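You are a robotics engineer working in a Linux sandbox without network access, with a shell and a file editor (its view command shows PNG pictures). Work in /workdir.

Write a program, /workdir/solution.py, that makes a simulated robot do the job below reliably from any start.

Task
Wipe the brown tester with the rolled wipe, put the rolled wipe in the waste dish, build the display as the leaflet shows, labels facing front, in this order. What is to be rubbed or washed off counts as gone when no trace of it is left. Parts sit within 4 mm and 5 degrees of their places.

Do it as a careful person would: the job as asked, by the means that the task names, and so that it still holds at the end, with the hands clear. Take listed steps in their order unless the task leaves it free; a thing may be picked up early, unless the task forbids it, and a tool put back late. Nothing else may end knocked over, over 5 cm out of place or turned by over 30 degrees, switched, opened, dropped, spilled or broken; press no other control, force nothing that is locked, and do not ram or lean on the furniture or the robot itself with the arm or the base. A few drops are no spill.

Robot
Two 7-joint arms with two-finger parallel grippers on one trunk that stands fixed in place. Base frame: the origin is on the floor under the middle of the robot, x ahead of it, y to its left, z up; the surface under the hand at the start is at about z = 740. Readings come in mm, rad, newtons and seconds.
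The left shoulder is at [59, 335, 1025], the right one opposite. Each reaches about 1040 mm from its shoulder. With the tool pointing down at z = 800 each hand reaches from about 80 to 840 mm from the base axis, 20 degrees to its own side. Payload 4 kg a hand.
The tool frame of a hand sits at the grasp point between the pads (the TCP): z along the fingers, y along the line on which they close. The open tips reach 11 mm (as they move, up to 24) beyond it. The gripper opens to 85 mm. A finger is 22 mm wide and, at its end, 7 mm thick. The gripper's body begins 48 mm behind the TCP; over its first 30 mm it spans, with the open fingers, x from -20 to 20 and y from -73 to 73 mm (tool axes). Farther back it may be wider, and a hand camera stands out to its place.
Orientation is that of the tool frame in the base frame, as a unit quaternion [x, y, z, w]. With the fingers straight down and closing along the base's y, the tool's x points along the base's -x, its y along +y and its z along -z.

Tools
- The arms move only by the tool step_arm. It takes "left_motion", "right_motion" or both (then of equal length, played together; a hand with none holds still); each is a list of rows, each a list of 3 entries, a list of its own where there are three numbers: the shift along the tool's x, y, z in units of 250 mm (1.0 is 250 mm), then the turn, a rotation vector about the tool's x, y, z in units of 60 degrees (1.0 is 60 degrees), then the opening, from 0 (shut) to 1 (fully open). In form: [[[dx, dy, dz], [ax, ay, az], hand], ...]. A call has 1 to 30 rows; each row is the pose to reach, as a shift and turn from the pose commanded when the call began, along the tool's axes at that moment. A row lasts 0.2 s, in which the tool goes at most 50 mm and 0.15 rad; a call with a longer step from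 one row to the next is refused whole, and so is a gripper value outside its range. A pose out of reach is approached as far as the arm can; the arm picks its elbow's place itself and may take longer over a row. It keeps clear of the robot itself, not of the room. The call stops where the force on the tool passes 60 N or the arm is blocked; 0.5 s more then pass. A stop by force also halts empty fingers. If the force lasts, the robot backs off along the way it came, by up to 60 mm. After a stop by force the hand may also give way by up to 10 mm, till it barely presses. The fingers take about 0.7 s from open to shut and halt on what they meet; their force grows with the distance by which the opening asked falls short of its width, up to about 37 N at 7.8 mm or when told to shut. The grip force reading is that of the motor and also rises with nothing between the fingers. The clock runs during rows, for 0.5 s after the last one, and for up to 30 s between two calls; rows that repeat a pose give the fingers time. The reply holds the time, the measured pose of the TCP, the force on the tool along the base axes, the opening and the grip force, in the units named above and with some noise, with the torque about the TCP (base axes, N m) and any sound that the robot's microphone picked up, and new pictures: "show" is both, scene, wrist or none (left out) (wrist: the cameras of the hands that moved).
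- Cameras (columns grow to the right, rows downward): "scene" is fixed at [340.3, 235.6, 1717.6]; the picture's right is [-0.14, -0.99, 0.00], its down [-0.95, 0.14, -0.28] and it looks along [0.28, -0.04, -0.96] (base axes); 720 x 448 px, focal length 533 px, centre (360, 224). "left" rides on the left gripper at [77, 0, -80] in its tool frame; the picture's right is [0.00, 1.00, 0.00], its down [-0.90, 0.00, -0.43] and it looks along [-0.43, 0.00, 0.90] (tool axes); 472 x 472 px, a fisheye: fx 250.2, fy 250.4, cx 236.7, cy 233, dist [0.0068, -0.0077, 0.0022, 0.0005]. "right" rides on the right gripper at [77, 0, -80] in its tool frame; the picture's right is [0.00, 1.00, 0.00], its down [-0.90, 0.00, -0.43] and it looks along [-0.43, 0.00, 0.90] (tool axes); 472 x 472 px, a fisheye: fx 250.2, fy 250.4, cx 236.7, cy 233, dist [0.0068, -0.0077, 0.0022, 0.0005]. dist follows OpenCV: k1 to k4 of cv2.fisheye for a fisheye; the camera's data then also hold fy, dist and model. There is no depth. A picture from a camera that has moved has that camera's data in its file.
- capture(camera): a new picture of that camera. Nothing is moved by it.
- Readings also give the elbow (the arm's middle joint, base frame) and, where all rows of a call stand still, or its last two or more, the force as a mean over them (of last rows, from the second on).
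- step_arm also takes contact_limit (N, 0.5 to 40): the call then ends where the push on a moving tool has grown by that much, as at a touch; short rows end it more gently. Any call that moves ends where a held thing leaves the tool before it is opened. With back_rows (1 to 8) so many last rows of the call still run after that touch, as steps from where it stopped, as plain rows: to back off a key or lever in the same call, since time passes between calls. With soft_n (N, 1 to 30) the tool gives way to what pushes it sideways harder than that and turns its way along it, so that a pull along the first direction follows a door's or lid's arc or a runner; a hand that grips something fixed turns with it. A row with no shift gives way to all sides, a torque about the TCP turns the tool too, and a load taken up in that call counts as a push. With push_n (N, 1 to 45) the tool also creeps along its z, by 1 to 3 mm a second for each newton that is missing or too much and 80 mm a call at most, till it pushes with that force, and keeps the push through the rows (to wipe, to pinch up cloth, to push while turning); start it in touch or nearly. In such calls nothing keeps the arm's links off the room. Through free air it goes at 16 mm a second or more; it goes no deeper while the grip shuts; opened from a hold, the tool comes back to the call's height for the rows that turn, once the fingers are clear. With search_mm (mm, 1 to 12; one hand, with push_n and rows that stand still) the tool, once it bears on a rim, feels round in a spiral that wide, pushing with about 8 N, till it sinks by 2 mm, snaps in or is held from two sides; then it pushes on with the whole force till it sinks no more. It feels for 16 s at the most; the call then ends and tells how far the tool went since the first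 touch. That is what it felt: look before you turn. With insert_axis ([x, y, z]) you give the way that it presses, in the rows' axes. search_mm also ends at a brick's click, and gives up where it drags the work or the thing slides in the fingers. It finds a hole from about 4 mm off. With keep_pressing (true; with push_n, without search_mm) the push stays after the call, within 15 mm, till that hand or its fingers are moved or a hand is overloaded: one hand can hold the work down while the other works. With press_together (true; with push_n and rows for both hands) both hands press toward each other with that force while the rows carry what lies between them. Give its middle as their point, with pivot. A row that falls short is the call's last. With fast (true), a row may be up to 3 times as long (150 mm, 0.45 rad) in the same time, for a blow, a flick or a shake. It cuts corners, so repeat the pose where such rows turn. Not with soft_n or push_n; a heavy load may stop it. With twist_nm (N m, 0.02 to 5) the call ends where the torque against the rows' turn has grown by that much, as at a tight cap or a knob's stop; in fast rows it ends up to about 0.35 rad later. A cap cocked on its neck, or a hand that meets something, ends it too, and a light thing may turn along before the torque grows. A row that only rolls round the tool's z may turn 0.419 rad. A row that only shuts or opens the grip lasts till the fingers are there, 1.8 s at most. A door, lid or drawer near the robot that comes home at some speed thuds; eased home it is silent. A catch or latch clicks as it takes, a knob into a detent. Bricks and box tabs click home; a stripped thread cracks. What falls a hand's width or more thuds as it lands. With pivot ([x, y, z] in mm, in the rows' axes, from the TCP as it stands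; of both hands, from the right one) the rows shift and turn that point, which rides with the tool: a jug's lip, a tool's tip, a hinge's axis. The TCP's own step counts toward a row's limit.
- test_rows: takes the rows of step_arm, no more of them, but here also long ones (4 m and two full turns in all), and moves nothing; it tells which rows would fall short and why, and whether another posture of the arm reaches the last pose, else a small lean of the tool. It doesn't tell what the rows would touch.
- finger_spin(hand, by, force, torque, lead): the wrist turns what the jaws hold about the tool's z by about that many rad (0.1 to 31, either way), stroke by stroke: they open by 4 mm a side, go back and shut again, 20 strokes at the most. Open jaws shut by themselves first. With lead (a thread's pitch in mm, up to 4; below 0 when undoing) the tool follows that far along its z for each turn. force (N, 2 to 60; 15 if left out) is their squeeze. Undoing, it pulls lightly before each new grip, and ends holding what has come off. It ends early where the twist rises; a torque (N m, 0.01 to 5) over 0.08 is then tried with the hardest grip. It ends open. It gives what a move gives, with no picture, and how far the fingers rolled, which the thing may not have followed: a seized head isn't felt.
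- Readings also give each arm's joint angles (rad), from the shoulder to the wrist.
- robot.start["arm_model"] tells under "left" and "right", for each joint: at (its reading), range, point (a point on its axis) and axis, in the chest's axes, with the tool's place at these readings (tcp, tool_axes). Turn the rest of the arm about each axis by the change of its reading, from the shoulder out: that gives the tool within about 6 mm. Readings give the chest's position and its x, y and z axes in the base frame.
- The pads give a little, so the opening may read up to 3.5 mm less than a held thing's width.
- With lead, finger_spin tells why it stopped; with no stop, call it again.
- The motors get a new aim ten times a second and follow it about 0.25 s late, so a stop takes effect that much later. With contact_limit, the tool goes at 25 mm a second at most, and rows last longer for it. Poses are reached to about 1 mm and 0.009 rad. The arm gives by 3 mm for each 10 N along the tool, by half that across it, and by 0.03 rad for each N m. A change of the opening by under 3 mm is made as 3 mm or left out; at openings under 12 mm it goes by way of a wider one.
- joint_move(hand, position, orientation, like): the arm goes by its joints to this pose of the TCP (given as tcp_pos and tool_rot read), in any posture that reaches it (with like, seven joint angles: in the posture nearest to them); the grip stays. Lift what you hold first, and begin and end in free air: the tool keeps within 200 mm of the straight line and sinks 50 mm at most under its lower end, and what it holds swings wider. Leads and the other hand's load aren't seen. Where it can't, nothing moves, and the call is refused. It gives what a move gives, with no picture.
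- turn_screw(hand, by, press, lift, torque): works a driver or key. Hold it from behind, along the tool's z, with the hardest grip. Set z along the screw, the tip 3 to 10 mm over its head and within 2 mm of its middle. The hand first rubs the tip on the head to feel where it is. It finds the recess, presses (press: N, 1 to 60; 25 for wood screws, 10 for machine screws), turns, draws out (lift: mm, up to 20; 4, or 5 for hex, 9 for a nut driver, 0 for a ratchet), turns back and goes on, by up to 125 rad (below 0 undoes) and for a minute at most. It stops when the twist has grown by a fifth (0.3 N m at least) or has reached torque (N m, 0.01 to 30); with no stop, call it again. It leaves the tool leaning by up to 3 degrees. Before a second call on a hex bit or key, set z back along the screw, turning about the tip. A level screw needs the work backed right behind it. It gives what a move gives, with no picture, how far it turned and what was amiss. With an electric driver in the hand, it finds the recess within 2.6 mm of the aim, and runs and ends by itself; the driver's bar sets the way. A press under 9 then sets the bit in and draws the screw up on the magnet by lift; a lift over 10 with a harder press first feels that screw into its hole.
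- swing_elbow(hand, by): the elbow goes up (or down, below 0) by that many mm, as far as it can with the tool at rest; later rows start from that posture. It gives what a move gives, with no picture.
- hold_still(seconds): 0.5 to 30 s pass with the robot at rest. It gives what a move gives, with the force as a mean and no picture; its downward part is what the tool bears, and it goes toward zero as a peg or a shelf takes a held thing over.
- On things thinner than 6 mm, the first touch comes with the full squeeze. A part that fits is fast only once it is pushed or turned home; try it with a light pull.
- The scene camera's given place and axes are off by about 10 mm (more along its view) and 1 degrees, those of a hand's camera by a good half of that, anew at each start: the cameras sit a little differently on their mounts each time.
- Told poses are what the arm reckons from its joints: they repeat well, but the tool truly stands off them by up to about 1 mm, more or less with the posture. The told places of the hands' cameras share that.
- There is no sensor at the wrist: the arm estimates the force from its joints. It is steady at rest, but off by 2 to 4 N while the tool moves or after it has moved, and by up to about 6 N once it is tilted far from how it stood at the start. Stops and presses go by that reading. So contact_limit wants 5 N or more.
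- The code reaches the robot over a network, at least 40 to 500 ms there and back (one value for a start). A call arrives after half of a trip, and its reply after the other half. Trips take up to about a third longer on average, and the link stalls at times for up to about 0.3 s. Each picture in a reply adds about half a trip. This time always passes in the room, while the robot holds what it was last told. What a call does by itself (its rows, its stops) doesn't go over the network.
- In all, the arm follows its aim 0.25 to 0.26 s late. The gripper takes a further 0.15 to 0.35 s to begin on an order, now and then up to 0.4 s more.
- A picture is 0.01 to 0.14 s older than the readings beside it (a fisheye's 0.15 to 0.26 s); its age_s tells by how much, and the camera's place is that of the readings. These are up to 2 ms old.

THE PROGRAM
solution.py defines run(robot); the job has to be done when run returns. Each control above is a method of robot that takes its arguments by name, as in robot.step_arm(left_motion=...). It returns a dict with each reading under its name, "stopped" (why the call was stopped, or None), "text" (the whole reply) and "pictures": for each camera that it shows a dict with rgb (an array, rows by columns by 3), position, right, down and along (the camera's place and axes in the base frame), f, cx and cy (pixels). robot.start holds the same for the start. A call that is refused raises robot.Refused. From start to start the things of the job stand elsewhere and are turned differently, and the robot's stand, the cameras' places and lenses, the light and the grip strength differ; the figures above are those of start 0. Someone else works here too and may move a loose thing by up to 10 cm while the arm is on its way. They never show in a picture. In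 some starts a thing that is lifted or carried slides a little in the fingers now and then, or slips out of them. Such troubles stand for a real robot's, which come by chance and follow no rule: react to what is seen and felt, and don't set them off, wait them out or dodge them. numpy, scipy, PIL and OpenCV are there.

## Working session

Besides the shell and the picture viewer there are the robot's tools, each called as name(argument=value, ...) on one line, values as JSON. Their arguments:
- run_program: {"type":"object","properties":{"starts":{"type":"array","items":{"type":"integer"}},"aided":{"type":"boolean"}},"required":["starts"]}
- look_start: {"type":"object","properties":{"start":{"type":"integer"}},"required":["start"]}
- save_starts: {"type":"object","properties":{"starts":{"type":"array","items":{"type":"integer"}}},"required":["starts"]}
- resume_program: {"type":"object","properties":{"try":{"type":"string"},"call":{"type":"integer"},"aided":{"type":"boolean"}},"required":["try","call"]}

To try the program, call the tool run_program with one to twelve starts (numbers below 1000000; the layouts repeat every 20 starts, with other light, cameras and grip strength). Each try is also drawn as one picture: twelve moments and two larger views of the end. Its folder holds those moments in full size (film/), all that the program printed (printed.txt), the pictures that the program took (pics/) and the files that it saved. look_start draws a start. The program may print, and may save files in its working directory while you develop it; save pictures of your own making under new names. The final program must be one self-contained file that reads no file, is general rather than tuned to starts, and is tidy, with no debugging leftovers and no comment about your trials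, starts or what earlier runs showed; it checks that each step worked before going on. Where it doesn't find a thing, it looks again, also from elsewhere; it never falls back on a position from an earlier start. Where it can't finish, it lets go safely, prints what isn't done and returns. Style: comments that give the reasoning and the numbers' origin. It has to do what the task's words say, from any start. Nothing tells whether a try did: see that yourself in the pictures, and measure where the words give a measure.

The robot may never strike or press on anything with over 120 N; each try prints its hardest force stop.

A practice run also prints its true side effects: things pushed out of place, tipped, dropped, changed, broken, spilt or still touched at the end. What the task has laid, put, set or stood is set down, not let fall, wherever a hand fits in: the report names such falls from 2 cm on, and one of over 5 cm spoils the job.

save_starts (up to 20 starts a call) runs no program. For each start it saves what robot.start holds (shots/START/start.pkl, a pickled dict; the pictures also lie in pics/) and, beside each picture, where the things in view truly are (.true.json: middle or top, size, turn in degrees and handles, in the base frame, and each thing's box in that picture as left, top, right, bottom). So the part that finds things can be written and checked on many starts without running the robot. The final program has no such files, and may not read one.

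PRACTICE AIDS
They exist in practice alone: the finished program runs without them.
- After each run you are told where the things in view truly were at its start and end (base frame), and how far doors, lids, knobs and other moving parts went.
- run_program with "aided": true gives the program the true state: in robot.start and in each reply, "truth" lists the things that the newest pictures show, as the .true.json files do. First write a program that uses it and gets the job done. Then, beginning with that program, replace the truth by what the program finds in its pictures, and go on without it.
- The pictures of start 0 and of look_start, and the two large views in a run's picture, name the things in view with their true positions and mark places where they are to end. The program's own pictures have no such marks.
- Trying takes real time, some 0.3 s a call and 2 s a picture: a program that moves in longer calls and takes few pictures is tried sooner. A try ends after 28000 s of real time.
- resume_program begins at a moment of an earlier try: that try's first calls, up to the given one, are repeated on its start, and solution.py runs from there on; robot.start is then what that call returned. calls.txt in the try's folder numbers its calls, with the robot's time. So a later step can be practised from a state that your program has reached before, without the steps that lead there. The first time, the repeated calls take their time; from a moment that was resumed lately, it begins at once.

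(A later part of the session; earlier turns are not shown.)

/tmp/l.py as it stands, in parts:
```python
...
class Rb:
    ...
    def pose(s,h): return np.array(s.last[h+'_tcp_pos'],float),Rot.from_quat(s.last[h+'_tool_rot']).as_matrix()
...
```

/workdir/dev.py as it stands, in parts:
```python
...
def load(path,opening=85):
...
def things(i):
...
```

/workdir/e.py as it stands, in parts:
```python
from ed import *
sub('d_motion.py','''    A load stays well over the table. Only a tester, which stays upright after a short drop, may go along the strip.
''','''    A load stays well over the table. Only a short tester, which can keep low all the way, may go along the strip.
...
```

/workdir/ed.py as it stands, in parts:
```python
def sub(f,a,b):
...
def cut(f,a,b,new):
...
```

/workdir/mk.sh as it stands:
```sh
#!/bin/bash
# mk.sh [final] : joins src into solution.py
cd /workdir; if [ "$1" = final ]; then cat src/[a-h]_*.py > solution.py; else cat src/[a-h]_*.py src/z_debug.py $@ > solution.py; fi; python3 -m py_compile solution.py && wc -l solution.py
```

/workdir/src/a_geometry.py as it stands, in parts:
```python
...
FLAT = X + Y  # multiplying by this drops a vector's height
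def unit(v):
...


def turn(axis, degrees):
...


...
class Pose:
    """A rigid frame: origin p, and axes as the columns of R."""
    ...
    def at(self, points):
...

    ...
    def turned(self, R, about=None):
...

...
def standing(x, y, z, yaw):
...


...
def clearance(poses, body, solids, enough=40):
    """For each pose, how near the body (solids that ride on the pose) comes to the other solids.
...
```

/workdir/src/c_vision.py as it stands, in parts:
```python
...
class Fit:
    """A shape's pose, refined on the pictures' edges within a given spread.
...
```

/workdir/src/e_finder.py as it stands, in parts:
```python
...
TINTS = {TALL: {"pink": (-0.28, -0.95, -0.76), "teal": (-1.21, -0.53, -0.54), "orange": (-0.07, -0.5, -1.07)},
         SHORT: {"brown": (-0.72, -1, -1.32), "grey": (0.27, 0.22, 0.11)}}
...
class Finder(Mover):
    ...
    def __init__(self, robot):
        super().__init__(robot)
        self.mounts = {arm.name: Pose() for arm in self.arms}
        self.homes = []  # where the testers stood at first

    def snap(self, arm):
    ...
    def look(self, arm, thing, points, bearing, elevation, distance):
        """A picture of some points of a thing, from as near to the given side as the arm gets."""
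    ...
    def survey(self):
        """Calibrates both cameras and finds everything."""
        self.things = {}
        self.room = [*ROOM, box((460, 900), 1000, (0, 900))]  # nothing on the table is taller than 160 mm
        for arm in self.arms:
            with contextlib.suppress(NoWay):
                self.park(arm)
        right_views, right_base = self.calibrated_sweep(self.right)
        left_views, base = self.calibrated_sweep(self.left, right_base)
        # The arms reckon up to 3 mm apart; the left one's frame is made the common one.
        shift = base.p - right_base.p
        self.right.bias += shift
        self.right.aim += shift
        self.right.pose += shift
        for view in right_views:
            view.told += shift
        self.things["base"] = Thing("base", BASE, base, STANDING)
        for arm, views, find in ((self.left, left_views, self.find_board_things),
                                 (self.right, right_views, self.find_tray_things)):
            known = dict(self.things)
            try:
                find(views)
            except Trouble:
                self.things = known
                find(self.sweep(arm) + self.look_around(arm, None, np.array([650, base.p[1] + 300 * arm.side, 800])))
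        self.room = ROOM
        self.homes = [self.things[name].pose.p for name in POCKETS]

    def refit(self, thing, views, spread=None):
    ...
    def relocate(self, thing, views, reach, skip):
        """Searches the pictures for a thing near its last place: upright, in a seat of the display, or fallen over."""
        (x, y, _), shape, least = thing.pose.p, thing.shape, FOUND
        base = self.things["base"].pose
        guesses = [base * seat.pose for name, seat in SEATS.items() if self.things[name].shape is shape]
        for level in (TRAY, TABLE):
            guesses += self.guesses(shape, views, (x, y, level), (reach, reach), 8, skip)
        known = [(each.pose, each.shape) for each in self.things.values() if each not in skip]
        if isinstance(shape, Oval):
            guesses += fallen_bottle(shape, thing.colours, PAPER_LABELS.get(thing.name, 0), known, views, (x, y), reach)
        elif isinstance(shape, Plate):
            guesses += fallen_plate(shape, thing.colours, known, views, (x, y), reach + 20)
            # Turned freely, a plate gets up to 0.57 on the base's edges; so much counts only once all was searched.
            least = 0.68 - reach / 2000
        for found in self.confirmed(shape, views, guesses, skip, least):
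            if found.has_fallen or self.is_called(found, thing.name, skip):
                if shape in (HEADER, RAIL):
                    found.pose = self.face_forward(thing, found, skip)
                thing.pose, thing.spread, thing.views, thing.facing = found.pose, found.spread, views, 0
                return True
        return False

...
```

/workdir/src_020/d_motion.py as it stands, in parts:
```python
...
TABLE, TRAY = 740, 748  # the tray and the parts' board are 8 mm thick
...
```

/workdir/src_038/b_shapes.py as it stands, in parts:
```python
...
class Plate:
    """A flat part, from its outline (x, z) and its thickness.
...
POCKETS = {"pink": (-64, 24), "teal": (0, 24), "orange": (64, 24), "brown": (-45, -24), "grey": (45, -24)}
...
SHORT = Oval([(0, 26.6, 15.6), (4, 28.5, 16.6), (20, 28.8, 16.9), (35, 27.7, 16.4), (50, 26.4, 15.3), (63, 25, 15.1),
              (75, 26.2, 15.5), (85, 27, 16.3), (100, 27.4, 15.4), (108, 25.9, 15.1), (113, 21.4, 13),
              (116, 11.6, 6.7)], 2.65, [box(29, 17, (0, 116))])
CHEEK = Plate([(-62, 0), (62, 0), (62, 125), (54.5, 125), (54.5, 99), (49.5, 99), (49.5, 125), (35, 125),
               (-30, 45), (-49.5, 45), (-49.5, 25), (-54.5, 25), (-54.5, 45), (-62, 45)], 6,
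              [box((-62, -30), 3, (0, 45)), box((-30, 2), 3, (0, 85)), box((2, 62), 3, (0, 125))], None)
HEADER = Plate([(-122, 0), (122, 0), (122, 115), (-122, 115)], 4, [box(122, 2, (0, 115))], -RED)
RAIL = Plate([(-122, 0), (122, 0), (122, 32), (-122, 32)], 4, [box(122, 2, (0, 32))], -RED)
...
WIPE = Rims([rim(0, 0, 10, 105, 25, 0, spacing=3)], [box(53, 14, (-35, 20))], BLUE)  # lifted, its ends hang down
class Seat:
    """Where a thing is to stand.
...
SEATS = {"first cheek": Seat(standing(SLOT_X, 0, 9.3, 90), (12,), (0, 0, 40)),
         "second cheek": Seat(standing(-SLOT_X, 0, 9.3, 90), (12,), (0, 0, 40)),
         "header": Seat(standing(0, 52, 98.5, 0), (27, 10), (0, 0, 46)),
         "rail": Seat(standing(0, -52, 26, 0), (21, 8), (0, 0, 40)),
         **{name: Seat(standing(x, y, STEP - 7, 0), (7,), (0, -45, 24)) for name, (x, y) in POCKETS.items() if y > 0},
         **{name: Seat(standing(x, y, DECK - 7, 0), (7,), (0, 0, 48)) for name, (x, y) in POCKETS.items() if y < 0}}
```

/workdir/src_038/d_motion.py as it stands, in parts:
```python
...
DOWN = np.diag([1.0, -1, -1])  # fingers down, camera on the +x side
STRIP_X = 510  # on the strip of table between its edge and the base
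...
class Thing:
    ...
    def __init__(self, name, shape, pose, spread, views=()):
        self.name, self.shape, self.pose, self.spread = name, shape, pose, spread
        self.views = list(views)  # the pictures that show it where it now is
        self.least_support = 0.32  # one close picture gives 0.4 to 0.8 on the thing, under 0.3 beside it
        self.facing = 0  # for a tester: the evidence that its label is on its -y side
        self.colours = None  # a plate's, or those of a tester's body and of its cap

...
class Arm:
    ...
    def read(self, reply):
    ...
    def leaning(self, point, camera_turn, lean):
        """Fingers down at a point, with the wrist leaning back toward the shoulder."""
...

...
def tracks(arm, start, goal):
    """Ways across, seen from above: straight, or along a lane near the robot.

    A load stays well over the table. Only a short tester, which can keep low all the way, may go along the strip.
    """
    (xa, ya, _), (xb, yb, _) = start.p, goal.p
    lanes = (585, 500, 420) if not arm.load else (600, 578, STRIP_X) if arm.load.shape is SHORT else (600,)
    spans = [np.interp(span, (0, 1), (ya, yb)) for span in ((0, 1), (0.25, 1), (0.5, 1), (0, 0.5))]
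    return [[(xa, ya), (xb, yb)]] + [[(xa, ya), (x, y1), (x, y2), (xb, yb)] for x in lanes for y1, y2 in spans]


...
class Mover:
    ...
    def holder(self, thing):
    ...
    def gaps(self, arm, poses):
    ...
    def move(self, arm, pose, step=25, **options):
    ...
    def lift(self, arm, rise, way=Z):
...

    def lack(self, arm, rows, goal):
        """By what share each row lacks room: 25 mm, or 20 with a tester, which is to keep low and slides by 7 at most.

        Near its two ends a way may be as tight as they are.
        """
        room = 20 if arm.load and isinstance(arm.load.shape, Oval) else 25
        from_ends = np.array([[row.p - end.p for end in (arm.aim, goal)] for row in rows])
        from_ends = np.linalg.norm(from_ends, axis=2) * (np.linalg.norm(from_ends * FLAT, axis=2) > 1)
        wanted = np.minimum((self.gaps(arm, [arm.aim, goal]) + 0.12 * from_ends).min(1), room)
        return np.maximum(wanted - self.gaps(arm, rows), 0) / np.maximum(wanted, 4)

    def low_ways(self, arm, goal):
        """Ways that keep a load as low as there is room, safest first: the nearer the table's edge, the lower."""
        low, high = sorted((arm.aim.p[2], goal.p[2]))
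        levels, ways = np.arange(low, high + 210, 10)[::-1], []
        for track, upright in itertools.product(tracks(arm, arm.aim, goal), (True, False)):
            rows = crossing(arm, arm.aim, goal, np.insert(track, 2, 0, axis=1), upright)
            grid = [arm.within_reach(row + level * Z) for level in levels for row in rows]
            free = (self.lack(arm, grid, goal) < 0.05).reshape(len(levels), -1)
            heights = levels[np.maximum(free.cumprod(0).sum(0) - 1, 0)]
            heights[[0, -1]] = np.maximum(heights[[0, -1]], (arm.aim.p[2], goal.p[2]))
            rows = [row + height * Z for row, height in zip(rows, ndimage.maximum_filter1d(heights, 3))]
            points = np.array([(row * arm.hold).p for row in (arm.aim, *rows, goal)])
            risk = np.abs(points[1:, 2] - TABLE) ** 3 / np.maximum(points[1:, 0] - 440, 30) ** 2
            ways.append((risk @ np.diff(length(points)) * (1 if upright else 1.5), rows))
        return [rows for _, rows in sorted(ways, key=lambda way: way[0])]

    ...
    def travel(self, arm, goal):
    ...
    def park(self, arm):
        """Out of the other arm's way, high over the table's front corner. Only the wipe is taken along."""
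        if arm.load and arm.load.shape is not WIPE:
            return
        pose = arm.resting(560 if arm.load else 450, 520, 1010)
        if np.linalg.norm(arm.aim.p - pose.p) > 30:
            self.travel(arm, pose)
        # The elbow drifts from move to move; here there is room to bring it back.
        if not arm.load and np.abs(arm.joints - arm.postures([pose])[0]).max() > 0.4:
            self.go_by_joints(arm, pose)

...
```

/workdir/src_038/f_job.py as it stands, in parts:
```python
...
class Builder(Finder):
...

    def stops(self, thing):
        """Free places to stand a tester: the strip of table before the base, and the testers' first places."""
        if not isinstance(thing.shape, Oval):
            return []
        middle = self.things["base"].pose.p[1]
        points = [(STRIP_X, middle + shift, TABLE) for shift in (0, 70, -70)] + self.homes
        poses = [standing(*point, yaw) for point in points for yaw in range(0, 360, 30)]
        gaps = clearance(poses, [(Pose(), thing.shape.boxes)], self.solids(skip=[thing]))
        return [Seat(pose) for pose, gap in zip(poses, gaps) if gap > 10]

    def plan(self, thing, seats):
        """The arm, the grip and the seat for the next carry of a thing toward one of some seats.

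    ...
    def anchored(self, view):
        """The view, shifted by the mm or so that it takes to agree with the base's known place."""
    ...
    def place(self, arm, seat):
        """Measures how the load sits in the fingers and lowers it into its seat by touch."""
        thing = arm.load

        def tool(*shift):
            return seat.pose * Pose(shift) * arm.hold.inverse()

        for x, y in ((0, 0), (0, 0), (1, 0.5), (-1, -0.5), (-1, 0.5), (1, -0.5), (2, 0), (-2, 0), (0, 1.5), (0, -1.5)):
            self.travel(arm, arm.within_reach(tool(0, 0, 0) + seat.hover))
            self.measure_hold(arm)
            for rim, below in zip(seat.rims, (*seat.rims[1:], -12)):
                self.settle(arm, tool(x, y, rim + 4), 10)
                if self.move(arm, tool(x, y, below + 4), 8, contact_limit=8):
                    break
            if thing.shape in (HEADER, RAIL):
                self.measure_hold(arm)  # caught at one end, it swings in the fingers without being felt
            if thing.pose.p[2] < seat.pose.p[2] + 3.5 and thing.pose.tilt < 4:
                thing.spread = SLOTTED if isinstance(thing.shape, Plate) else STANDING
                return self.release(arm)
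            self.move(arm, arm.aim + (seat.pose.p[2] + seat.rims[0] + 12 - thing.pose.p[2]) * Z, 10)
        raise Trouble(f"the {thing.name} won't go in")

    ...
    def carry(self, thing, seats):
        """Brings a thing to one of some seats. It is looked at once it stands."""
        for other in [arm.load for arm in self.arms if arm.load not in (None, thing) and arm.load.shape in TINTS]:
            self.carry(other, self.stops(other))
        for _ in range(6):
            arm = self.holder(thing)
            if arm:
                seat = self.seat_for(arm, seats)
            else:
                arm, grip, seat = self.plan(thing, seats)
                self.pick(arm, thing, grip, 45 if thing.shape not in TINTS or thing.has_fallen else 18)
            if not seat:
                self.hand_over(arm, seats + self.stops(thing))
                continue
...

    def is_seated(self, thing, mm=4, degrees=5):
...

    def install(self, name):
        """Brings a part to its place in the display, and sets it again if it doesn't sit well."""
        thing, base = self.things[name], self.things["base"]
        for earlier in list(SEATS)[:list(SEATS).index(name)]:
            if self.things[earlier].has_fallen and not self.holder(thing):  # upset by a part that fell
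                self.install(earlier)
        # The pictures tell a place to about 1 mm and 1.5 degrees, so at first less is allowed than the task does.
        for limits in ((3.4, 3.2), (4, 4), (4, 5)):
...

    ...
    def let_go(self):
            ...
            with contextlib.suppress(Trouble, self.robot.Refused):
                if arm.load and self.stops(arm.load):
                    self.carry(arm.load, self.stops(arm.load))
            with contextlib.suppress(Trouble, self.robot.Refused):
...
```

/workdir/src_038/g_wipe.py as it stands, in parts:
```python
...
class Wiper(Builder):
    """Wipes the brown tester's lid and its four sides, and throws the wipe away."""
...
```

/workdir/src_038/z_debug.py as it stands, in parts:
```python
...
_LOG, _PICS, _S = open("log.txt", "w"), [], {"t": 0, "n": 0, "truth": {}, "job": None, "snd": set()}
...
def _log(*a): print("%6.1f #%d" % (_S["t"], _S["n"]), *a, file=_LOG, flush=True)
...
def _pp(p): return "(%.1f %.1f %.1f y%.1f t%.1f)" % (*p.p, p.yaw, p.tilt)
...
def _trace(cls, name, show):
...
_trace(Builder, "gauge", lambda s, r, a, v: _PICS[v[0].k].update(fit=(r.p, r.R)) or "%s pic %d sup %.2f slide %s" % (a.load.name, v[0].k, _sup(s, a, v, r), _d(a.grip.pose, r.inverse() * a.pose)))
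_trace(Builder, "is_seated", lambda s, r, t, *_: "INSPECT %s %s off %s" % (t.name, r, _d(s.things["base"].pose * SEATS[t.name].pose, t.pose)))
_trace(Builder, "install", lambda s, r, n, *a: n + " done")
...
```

View /workdir/v/a.png

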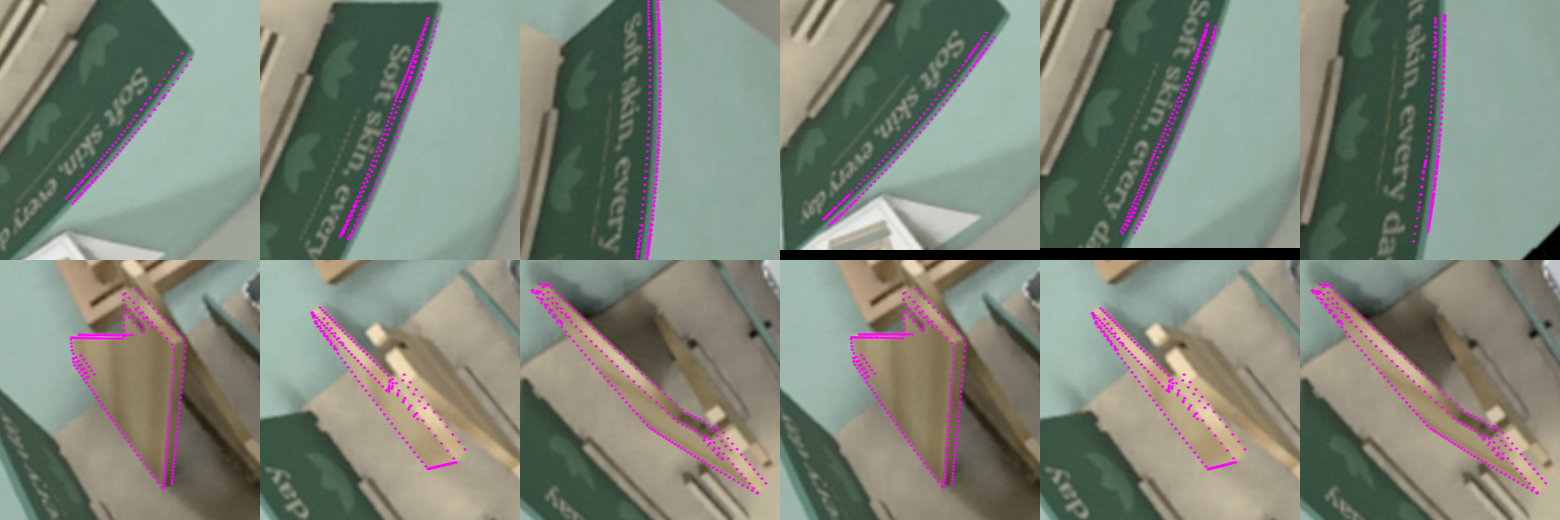

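```bash
cd /workdir && python3 - <<'E'
from ed import *
sub('b_shapes.py','''HEADER = Plate(''','''TWIN = Pose().turned(turn(unit(Z - X), 180), 62.3 * Z)  # flipped about this diagonal, a cheek looks nearly the same
HEADER = Plate(''')
sub('b_shapes.py','(27, 10), (0, 0, 46))','(27, 10), (0, 0, 55))')
sub('b_shapes.py','(21, 8), (0, 0, 40))','(21, 8), (0, 0, 48))')
sub('e_finder.py','''(x, y), reach + 20)
''','''(x, y), reach + 20)
            guesses += [guess * TWIN for guess in guesses if shape is CHEEK]
''')
cut('d_motion.py','    def lack(self','    def low_ways','''    def lack(self, arm, rows, goal):
        """By what share each row lacks room. Near its two ends a way may be as tight as they are.

        A tester is to keep low. A plate may slide by the pads' length, so it comes down from straight above.
        """
        room, slope = {Oval: (20, 0.12), Plate: (28, 1)}.get(type(arm.load and arm.load.shape), (25, 0.12))
        from_ends = np.array([[row.p - end.p for end in (arm.aim, goal)] for row in rows])
        from_ends = np.linalg.norm(from_ends, axis=2) * (np.linalg.norm(from_ends * FLAT, axis=2) > 1)
        wanted = np.minimum((self.gaps(arm, [arm.aim, goal]) + slope * from_ends).min(1), room)
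        return np.maximum(wanted - self.gaps(arm, rows), 0) / np.maximum(wanted, 4)

''')
sub('f_job.py',"            self.move(arm, arm.aim + (seat.pose.p[2] + seat.rims[0] + 12 - thing.pose.p[2]) * Z, 10)\n","            self.lift(arm, seat.pose.p[2] + seat.rims[0] + 12 - thing.pose.p[2])\n")
E
cat dry.py; cat t74.py
```

```text
# dry run of the planning on true layouts: no pictures, ideal arms
import sys
from dev import *
BYS={0:170,1:170,2:20,3:20,4:20,5:220,6:20,7:20,8:20,9:120,10:120,11:70,12:70,13:170,14:20,15:170,16:120,17:20,18:20,19:20}
class Fake:
    class Refused(Exception): pass
    def __init__(s,i):
        s.start=pickle.load(open(f'shots/{i}/start.pkl','rb')); s.st=dict(s.start); s.st['text']=''; s.width={'left':0,'right':0}; s.calls=0; s.caps=0; s.high=0; s.back=0; s.cloth=0; s.touch=None; s.floor=0; s.hs=[]
    def put(s,h,p):
        s.st[h+'_tcp_pos']=p.p; s.st[h+'_tool_rot']=Rotation.from_matrix(p.R).as_quat()
        a=getattr(s.job,h); q=a.postures([p])[0]
        if abs(q[4])>2 and q[5]<1.6 and h=='right' and s.job.__class__.__mro__[1].__name__=='Wiper': q[4:]=wrap(q[4]+np.pi,2*np.pi),-q[5],wrap(q[6]+np.pi,2*np.pi); s.jump=True
        if s.st[h+'_joint angles'][5]<.4: s.jump=True
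        if abs(q[6]-s.st[h+'_joint angles'][6])>2.5 and s.st['time']>12 and not s.jump: print('  !! q7 wrap',h,p.p)
        if (np.abs(q)>JOINT_LIMITS).any() and not s.jump and s.st['time']>12: print('  !! limit',h,p.p,q)
        if a.stretch(p)>FULL_STRETCH+4: print('  !! reach',h,p.p,a.stretch(p))
        s.st[h+'_joint angles']=q; s.st[h+'_elbow']=a.shoulder+UPPER_ARM*a.links([p])[0][0][:,2]
        if a.load and isinstance(a.load.shape,Oval): f=(p*a.hold).p; s.high=max(s.high,f[2]-TABLE); s.hs.append(f[2]-TABLE); s.__dict__.setdefault('xs',[]).append(f[0]); s.back=max(s.back,560-f[0])
    def step_arm(s,**k):
        s.calls+=1; s.caps+='show' in k; s.st['stopped']=None; s.jump=False
        for h in('left','right'):
            m=k.get(h+'_motion')
            if not m: continue
            assert len(m)<=30
            p0=Pose(s.st[h+'_tcp_pos'],Rotation.from_quat(s.st[h+'_tool_rot']).as_matrix()); pp=p0
            for r in m:
                p=p0.nudged(np.r_[np.array(r[0])*250,np.array(r[1])*np.pi/3]); d=pp.offset(p); roll=np.abs(d[:5]).max()<1e-4
                if np.linalg.norm(d[:3])>50 or np.linalg.norm(d[3:])>(.419 if roll else .15): print('  !! ROW too long',h,d)
                pp=p; s.put(h,p)
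            a=getattr(s.job,h)
            if k.get('contact_limit',0)==7: s.put(h,pp+8*unit(p0.p-pp.p)); s.st['stopped']='as was asked'
            if k.get('contact_limit',0)==8 and (pp*a.hold).p[2]<s.floor: s.put(h,pp+(s.floor-(pp*a.hold).p[2])*Z); s.st['stopped']='as was asked'
            s.st[h+'_opening']=max(m[-1][2]*85,s.width[h]); n=len(m)
        dt=n*.2+.7+2*('contact_limit' in k); s.st['time']+=dt; s.cloth+=dt*(getattr(s.job.left.load,'name','')=='wipe')
        return dict(s.st)
    def joint_move(s,hand,position,orientation,like):
        s.jump=True; s.st['stopped']=None
        s.put(hand,Pose(position,Rotation.from_quat(orientation).as_matrix())); s.st['time']+=5; return dict(s.st)
    def swing_elbow(s,hand,by): s.st["stopped"]=None; return dict(s.st)
    def hold_still(s,seconds): s.st['time']+=seconds; s.st['stopped']=None; return dict(s.st)
def setup(i,cls,verbose=True):
    class Dry(cls):
        def refit(s,thing,views,spread=None): return True
        def anchored(s,v): return v
        def read_label(s,thing,views): thing.facing+=1
        def grasp(s,arm,thing,grip):
            s.robot.width[arm.name]=grip.width-.5; super().grasp(arm,thing,grip)
        def release(s,arm,*a): s.robot.width[arm.name]=0; super().release(arm,*a)
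        def watch(s,spin): return np.ones((100,21,3))
        def gauge(s,arm,views): return arm.load.pose
        def lid_is_clean(s): super().lid_is_clean.__func__; s.hover(CAP_GRIPS); return True
        def side_is_clean(s,*a): return True
        def dish_is_filled(s,b): s.look(s.left,s.things["dish"],s.things["dish"].pose.at(DISH.edges[0]),b,70,230); return True
        def recover(s,t): print('  RECOVER',t); super().recover(t)
        def side_view(s,a,t):
            try: return super().side_view(a,t)
            except NoWay: s.log.append('(noview)'); raise
        def plan(s,thing,seats):
            a,g,d=super().plan(thing,seats); t=np.degrees(np.arccos(-g.pose.R[2,2]))
            if d is None: s.log.append('%s:%s loose'%(thing.name[:3],a.name[0].upper())); return a,g,d
            s.log.append('%s:%s%d%s%s'%(thing.name[:3],a.name[0].upper(),round(t),'' if d in seats else '>stop','/%.1f'%(s.grip_costs(a,thing,Seat(thing.pose),[g])+s.grip_costs(a,thing,d,[g]))[0])); return a,g,d
        def hand_over(s,g,seats):
            super().hand_over(g,seats); s.log.append('HO>'+s.other(g).name[0].upper())
        def place(s,a,seat):
            s.robot.floor=seat.pose.p[2]; super().place(a,seat)
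            if s.robot.high: s.log[-1]+='h%d/%d,x%d'%(s.robot.high,(np.array(s.robot.hs)>60).sum(),min(s.robot.xs)); s.robot.xs=[]; s.robot.high=0; s.robot.hs=[]
    r=Fake(i); j=Dry(r); r.job=j; j.log=[]; T=things(i)
    H=T['header']; H=standing(*H.p,H.yaw)
    j.things['base']=Thing('base',BASE,standing(625,BYS[i],740,-90),STANDING)
    j.things['header']=Thing('header',HEADER,H*Pose((0,4.2,0),turn(X,3.4)),SLOTTED)
    for n,(sh,x,y) in BOARD.items(): j.things[n]=Thing(n,sh,H*Pose((x,y+3.5,0),turn(Z,CHEEK_YAW if sh is CHEEK else 0)),SLOTTED)
    for n in POCKETS: j.things[n]=Thing(n,SHAPES(n),T[n],STANDING)
    j.things['wipe']=Thing('wipe',WIPE,T['wipe'] if cls is not Builder else j.things['dish'].pose+5*Z,STANDING); j.homes=[T[n].p for n in POCKETS]
    j.room=[*ROOM, box((460, 900), 1000, (0, 900))]
    for a in j.arms:
        try: j.park(a)
        except NoWay as e: print('  start',e)
    j.sweep(j.right); j.sweep(j.left); j.room=ROOM
    return r,j
CHEEK_YAW=0
if __name__=='__main__':
  for i in map(int,sys.argv[1:]):
    t=time.time(); r,j=setup(i,Builder)
    try:
        for n in SEATS: j.install(n)
    except Trouble as e: print('  TROUBLE',e)
    print(i,' '.join(j.log),'| t %d calls %d pics %d cpu %d'%(r.st['time'],r.calls,r.caps,time.time()-t),j.doubts or '')
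from dry import *
ims=[]
for i in map(int,sys.argv[1:]):
    r,j=setup(i,Builder); put=r.put; T={}
    def p2(h,p):
        put(h,p); a=getattr(j,h)
        if a.load: T.setdefault(a.load.name,[]).append((p*a.hold))
    r.put=p2; first={n:t.pose for n,t in j.things.items()}
    for n in SEATS: j.install(n)
    im=np.full((400,1000,3),255,np.uint8); P=lambda p:(int(500-(p[1]-BYS[i])*1.1),int(390-(p[0]-440)*1.1))
    for n,t in j.things.items():
        for pose in (first[n],t.pose):
            lo,hi=t.shape.boxes[0]; c=pose.at(np.array([[lo[0],lo[1],0],[hi[0],lo[1],0],[hi[0],hi[1],0],[lo[0],hi[1],0]])); cv2.polylines(im,[np.array([P(q) for q in c])],True,(170,170,170))
    cv2.line(im,P((470,-900)),P((470,900)),(0,0,0))
    for n,col in dict(pink=(180,0,255),teal=(160,160,0),orange=(0,140,255),brown=(20,60,120),grey=(0,0,0)).items():
        last=None
        for q in T[n]:
            cv2.circle(im,P(q.p),2,col,-1)
            if last is None or np.linalg.norm((q.p-last)*FLAT)>35: cv2.putText(im,'%d'%(q.p[2]-TABLE),P(q.p),0,.4,col); last=q.p
        cv2.polylines(im,[np.array([P(q.p) for q in T[n]])],False,col)
    cv2.putText(im,str(i),(5,20),0,.7,(0,0,0)); ims.append(im[:,250:])
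cv2.imwrite('v/a.png',np.vstack([np.hstack(ims[k:k+2]) for k in range(0,len(ims),2)]))
```

```bash
cd /workdir && python3 - <<'E'
from ed import *
sub('d_motion.py','''        self.colours = None''','''        self.home = standing(*pose.p, pose.yaw)  # where it was found
        self.colours = None''')
sub('e_finder.py','''        self.homes = []  # where the testers stood at first
''','')
sub('e_finder.py','''        self.homes = [self.things[name].pose.p for name in POCKETS]
''','')
cut('f_job.py','    def stops(self','    def plan(','''    def stops(self, thing):
        """Free places to set a part down: a plate's holder; the strip before the base and the testers' first places."""
        if isinstance(thing.shape, Plate):
            return [Seat(thing.home, (13,), (0, 0, 45))]
        middle = self.things["base"].pose.p[1]
        points = [(STRIP_X, middle + shift, TABLE) for shift in (0, 70, -70)]
        points += [self.things[name].home.p for name in POCKETS]
        poses = [standing(*point, yaw) for point in points for yaw in range(0, 360, 30)]
        gaps = clearance(poses, [(Pose(), thing.shape.boxes)], self.solids(skip=[thing]))
        return [Seat(pose) for pose, gap in zip(poses, gaps) if gap > 10]

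''')
sub('f_job.py','''        for other in [arm.load for arm in self.arms if arm.load not in (None, thing) and arm.load.shape in TINTS]:
''','''        for other in [arm.load for arm in self.arms if arm.load not in (None, thing) and arm.load.shape is not WIPE]:
''')
sub('f_job.py','''                if arm.load and self.stops(arm.load):
''','''                if arm.load and arm.load.shape is not WIPE:
''')
sub('f_job.py','''    def install(self, name):''','''    def leaning_cheeks(self):
        """A jolted cheek stays leaning in its slot, by 5 degrees, and the header's notch then misses it."""
        cheeks = [thing for thing in self.things.values() if thing.shape is CHEEK]
        points = np.concatenate([cheek.pose.at(CHEEK.edges[0]) for cheek in cheeks])
        with contextlib.suppress(NoWay):
            view = self.look(self.left if self.right.load else self.right, None, points, 180, 40, 300)
            for cheek in cheeks:
                upright, solids = standing(*cheek.pose.p, cheek.pose.yaw), self.solids(skip=[cheek])
                fits = [Fit(CHEEK, upright * Pose(R=turn(X, lean)), [view], (1, 1, 0.3, 1, 0.1, 0.3), solids)
                        for lean in (0, 5, -5)]
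                cheek.pose = max(fits, key=lambda fit: fit.support).pose
        return [cheek for cheek in cheeks if cheek.pose.tilt > 2.5]

    def install(self, name):''')
sub('f_job.py','''            if self.things[earlier].has_fallen and not self.holder(thing):  # upset by a part that fell
                self.install(earlier)
''','''            if self.things[earlier].has_fallen or self.holder(self.things[earlier]):  # upset by a part that fell
                self.install(earlier)
        for cheek in self.leaning_cheeks() if thing.shape is HEADER else ():
            self.install(cheek.name)
''')
s=open('dry.py').read().replace("; j.homes=[T[n].p for n in POCKETS]","").replace("        def anchored(s,v)","        def leaning_cheeks(s):\n            cs=[t for t in s.things.values() if t.shape is CHEEK]\n            try: s.look(s.right,None,np.concatenate([c.pose.at(CHEEK.edges[0]) for c in cs]),180,40,300)\n            except NoWay: s.log.append('(nocheekview)')\n            return []\n        def anchored(s,v)").replace("if a.load and isinstance(a.load.shape,Oval):","if a.load and a.load.shape is not WIPE:")
open('dry.py','w').write(s)
E
cat src/y_fake.txt; grep -n "homes" src/*.py
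export OMP_NUM_THREADS=1 OPENBLAS_NUM_THREADS=1; python3 dry.py 0 1 2 3 4 5 6 7 8 9 > v/o0.txt 2>&1 & python3 dry.py 10 11 12 13 14 15 16 17 18 19 > v/o1.txt 2>&1; wait; cat v/o0.txt v/o1.txt | sed -E 's/,x[0-9]+//g' | cut -c1-260
```

```text
def _fake_take(self):
    a = self.left
    if not a.load:
        wipe, grips = self.things["wipe"], grips_for(WIPE); g = grips[self.grip_costs(a, wipe, Seat(wipe.pose), grips).argmin()]
        self.park(self.right); a.opening = g.opening; self.travel(a, a.within_reach(wipe.pose * g.pose + 60 * Z)); self.refit(wipe, [self.snap(a)])
        self.move(a, wipe.pose * g.pose, 20); self.refit(wipe, [self.snap(a)]); self.lift(a, 60); self.set_opening(a, 0)
        a.load, a.grip, a.hold = wipe, g, grips[0].pose.inverse(); g.width = -9
Wiper.take_wipe = _fake_take
def _true(f): return lambda *a: f(*a) or True
for _n in ("lid_is_clean", "side_is_clean", "dish_is_filled"): setattr(Wiper, _n, _true(getattr(Wiper, _n)))
0 fir:L0/1.2h129/32 sec:L0/0.2h79/11 hea:L12/0.7h162/32 rai:L0/1.8h163/26 pin:R0>stop/0.0h150/30 pin:L12/0.1h77/26 tea:L24/1.7h155/19 ora:R12/0.7h155/16 bro:L12/0.3h75/14 gre:R12/0.7h75/9 | t 671 calls 269 pics 82 cpu 15 
1 fir:L0/0.8h169/26 sec:L0/0.2h79/13 hea:L0/0.0h162/34 rai:L0/1.8h123/21 pin:R36/1.6h155/34 tea:R12>stop/0.1h159/22 tea:L12/0.6h89/28 ora:R12/0.7h155/16 bro:L12/0.1h75/8 gre:R12/0.9h75/8 | t 658 calls 267 pics 82 cpu 14 
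2 fir:L12/2.3h129/31 sec:L0/0.2h79/13 hea:L12/0.4h162/31 rai:L0/1.8h163/25 pin:R12/0.1h175/32 tea:R12/0.6h155/22 ora:R12/0.6h155/20 bro:R12/0.1h75/8 gre:R24/1.1h75/8 | t 620 calls 253 pics 76 cpu 11 
3 fir:L12/2.3h169/26 sec:L0/0.2h79/14 hea:L12/0.4h162/34 rai:L0/1.8h123/21 pin:R12/0.1h175/33 tea:R12/1.4h155/21 ora:R12/0.6h155/18 bro:R12/0.1h75/8 gre:R24/1.1h75/8 | t 620 calls 252 pics 76 cpu 12 
4 fir:L12/2.3h129/30 sec:L0/0.2h79/13 hea:L12/0.4h162/31 rai:L0/1.8h163/24 pin:R12/0.1h175/34 tea:R12/0.6h155/22 ora:R12/0.6h155/20 bro:R24/0.6h75/8 gre:R24/1.1h75/8 | t 628 calls 255 pics 76 cpu 11 
5 fir:L0/0.8h169/23 sec:L0/0.2h79/14 hea:L0/0.0h162/34 rai:L0/1.8h123/20 pin:L36/2.3h155/35 tea:L24/0.9h155/22 ora:L24/1.4h155/22 bro:L12/0.2h75/8 gre:L24/1.1h75/8 | t 634 calls 251 pics 76 cpu 13 
6 fir:L12/2.3h169/25 sec:L0/0.2h79/15 hea:L12/0.4h162/38 rai:L0/1.8h153/23 pin:R12/0.1h175/33 tea:R12/0.6h155/20 ora:R12/0.6h155/19 bro:R12/0.1h75/10 gre:R24/1.2h75/8 | t 617 calls 251 pics 76 cpu 13 
7 fir:L12/2.3h169/25 sec:L0/0.2h79/13 hea:L12/0.4h162/35 rai:L0/1.8h123/21 pin:R12/0.1h175/33 tea:R0/1.5h156/26 ora:R12/0.6h155/17 bro:L12/0.1h75/8 gre:R24/1.2h75/8 | t 653 calls 257 pics 76 cpu 13 
8 fir:L12/2.3h169/26 sec:L0/0.2h79/13 hea:L12/0.4h162/34 rai:L0/1.8h123/21 pin:R12/0.8h176/32 tea:R0/1.6h156/24 ora:R12/0.6h155/17 bro:R12/0.1h75/8 gre:R24/1.1h75/8 | t 600 calls 247 pics 76 cpu 12 
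9 fir:L0/0.8h169/26 sec:L0/0.2h79/15 hea:L0/0.1h162/39 rai:L0/1.8h153/24 pin:R24/0.9h175/33 tea:R12/1.1h155/23 ora:R12/0.6h155/20 bro:L12/0.2h75/8 gre:R12/0.8h75/8 | t 597 calls 242 pics 76 cpu 13 
10 fir:L0/0.8h169/27 sec:L0/0.2h79/14 hea:L0/0.3h162/31 rai:L0/1.8h163/26 pin:R24/0.9h175/33 tea:R12>stop/0.4h159/22 tea:L12/0.6h89/28 ora:R12/0.6h155/19 bro:L12/0.1h75/8 gre:R0/0.6h75/11 | t 646 calls 264 pics 82 cpu 16 
11 fir:L0/1.5h129/31 sec:L0/0.2h79/13 hea:L12/0.2h162/31 rai:L0/1.8h163/24 pin:R24/0.6h175/34 tea:R12/0.6h155/23 ora:R12/0.6h155/20 bro:R24/0.5h75/8 gre:R24/1.1h75/8 | t 619 calls 251 pics 76 cpu 13 
12 fir:L0/1.5h129/29 sec:L0/0.2h79/13 hea:L12/0.1h162/32 rai:L0/1.8h163/23 pin:R12>stop/0.1h179/25 pin:L12/0.1h77/25 tea:R12/0.6h155/23 ora:R12/0.6h155/19 bro:R12/0.1h75/8 gre:R24/1.1h75/8 | t 686 calls 274 pics 82 cpu 20 
13 fir:L0/0.8h169/25 sec:L0/0.2h79/14 hea:L0/0.0h162/35 rai:L0/1.8h123/22 pin:R0>stop/0.3h150/24 pin:L12/0.1h77/26 tea:R24/1.3h155/22 ora:R12/0.7h155/20 bro:L12/0.2h75/8 gre:R12/0.7h75/8 | t 654 calls 263 pics 82 cpu 13 
14 fir:L12/2.3h129/31 sec:L0/0.2h79/13 hea:L12/0.4h162/32 rai:L0/1.8h163/25 pin:R0>stop/0.0h160/28 pin:R12/0.1h77/21 tea:R12/0.6h155/23 ora:R12/0.6h155/19 bro:R12/0.1h75/8 gre:R12/1.0h75/8 | t 649 calls 268 pics 82 cpu 13 
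15 fir:L0/0.8h169/24 sec:L0/0.2h79/14 hea:L0/0.0h162/31 rai:L0/1.8h163/23 pin:L36/1.4h175/33 tea:R12>stop/0.2h159/18 tea:L12/0.6h89/28 ora:R12/0.7h155/17 bro:L12/0.1h75/8 gre:R12/0.7h75/8 | t 661 calls 268 pics 82 cpu 13 
16 fir:L0/0.8h169/23 sec:L0/0.2h79/14 hea:L12/0.1h162/34 rai:L0/1.8h123/20 pin:R24/0.8h175/33 tea:R12/1.1h155/21 ora:R12/0.6h155/21 bro:L12/0.1h75/8 gre:R24/1.1h75/8 | t 617 calls 247 pics 76 cpu 13 
17 fir:L12/2.3h169/26 sec:L0/0.2h79/15 hea:L12/0.5h162/39 rai:L0/1.8h153/24 pin:R12/0.1h175/33 tea:R12/0.6h155/23 ora:R12/0.6h155/19 bro:R12/0.1h75/8 gre:R24/1.1h75/8 | t 612 calls 250 pics 76 cpu 11 
18 fir:L12/2.3h129/31 sec:L0/0.2h79/13 hea:L12/0.4h162/32 rai:L0/1.8h163/25 pin:R12/0.1h175/33 tea:R12/0.6h155/22 ora:R12/0.6h155/20 bro:R12/0.1h75/8 gre:R12/1.0h75/8 | t 610 calls 250 pics 76 cpu 11 
19 fir:L12/2.3h169/24 sec:L0/0.2h79/13 hea:L12/0.4h162/35 rai:L0/1.8h123/20 pin:R12/0.1h175/33 tea:R0/2.3h156/23 ora:R12/0.6h155/19 bro:R12/0.1h75/8 gre:R24/1.1h75/8 | t 602 calls 249 pics 76 cpu 11 
```

```bash
cd /workdir && python3 - <<'E'
from ed import *
sub('f_job.py','''        for earlier in list(SEATS)[:list(SEATS).index(name)]:
            if self.things[earlier].has_fallen or self.holder(self.things[earlier]):  # upset by a part that fell
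                self.install(earlier)
''','''        for earlier in map(self.things.get, list(SEATS)[:list(SEATS).index(name)]):
            if self.holder(earlier) or not self.is_seated(earlier, 10, 10):  # upset by a part that fell
                self.install(earlier.name)
''')
sub('d_motion.py','''    A load stays well over the table. Only a short tester, which can keep low all the way, may go along the strip.
''','''    A load stays well over the table, unless a lane nearer to the edge lets it keep low all the way.
''')
sub('d_motion.py','''    lanes = (585, 500, 420) if not arm.load else (600, 578, STRIP_X) if arm.load.shape is SHORT else (600,)
''','''    lanes = {SHORT: (600, 578, STRIP_X), RAIL: (600, 555)}.get(arm.load.shape, (600,)) if arm.load else (585, 500, 420)
''')
sub('z_debug.py','''_trace(Builder, "is_seated", lambda s, r, t, *_: "INSPECT''','''_trace(Builder, "leaning_cheeks", lambda s, r: " ".join(_pp(t.pose) for t in s.things.values() if t.shape is CHEEK))
_trace(Builder, "is_seated", lambda s, r, t, *_: (not r or _ != (10, 10)) and "INSPECT''')
E
cat > src/y_lean.txt <<'E'

def _tip(self, a, name, sign):
    c = self.things[name]; a.opening = 0
    top = c.pose.at((15, 0, 92)); R = a.leaning(top, 0 if a is self.left else 90, 0) if 0 else turn(Z, 180) @ DOWN @ turn(Y, 0)
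    tool = lambda d, z: Pose(top + d * sign * Y + z * Z - 24 * R[:, 2], R)
    _log("PUSH", name); self.travel(a, tool(-32, 60)); self.move(a, tool(-32, -12)); self.move(a, tool(-5, -12), 4); self.move(a, tool(-32, -12)); self.lift(a, 60)
_install0 = Wiper.install
def _install(self, name):
    y = self.things["base"].pose.p[1]
    if name == "header" and not _S.get("pushed") and y > 100:
        _S["pushed"] = 1; self.park(self.right); _tip(self, self.left, "first cheek" if y > 200 else "second cheek", 1)
    _install0(self, name)
Wiper.install = _install
_lc0 = Wiper.leaning_cheeks
def _lc(self):
    r = _lc0(self)
    if not _S.get("pushed"):
        _S["pushed"] = 1; self.park(self.right); _tip(self, self.left, "second cheek", -1)
    return r
Wiper.leaning_cheeks = _lc
E
cat src/y_nowipe.txt; export OMP_NUM_THREADS=1 OPENBLAS_NUM_THREADS=1; python3 dry.py 0 2 > v/o0.txt 2>&1 & python3 dry.py 11 17 > v/o1.txt 2>&1; wait; cat v/o0.txt v/o1.txt | cut -c1-160; ./mk.sh src/y_nowipe.txt src/y_lean.txt; awk 'length>120' src/[a-h]_*.py
```

```text
Wiper.wipe_lid = Wiper.wipe_sides = Wiper.discard_wipe = lambda s: None
0 fir:L0/1.2h129/32,x575 sec:L0/0.2h79/11,x625 hea:L12/0.7h162/32,x677 rai:L0/1.8h123/26,x554 pin:R0>stop/0.0h150/30,x509 pin:L12/0.1h77/26,x510 tea:L24/1.7h155
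2 fir:L12/2.3h129/31,x578 sec:L0/0.2h79/13,x624 hea:L12/0.4h162/31,x677 rai:L0/1.8h123/24,x554 pin:R12/0.1h175/32,x601 tea:R12/0.6h155/22,x602 ora:R12/0.6h155/2
11 fir:L0/1.5h129/31,x577 sec:L0/0.2h79/13,x624 hea:L12/0.2h162/31,x677 rai:L0/1.8h93/23,x555 pin:R24/0.6h175/34,x603 tea:R12/0.6h155/23,x602 ora:R12/0.6h155/20
17 fir:L12/2.3h169/26,x624 sec:L0/0.2h79/15,x623 hea:L12/0.5h162/39,x601 rai:L0/1.8h93/23,x555 pin:R12/0.1h175/33,x602 tea:R12/0.6h155/23,x602 ora:R12/0.6h155/1
2243 solution.py
```

```bash
cd /workdir && sed -i 's/tool(-5, -12), 4/tool(-7, -12), 4/' src/y_lean.txt && ./mk.sh src/y_nowipe.txt src/y_lean.txt
```

```text
2243 solution.py
```

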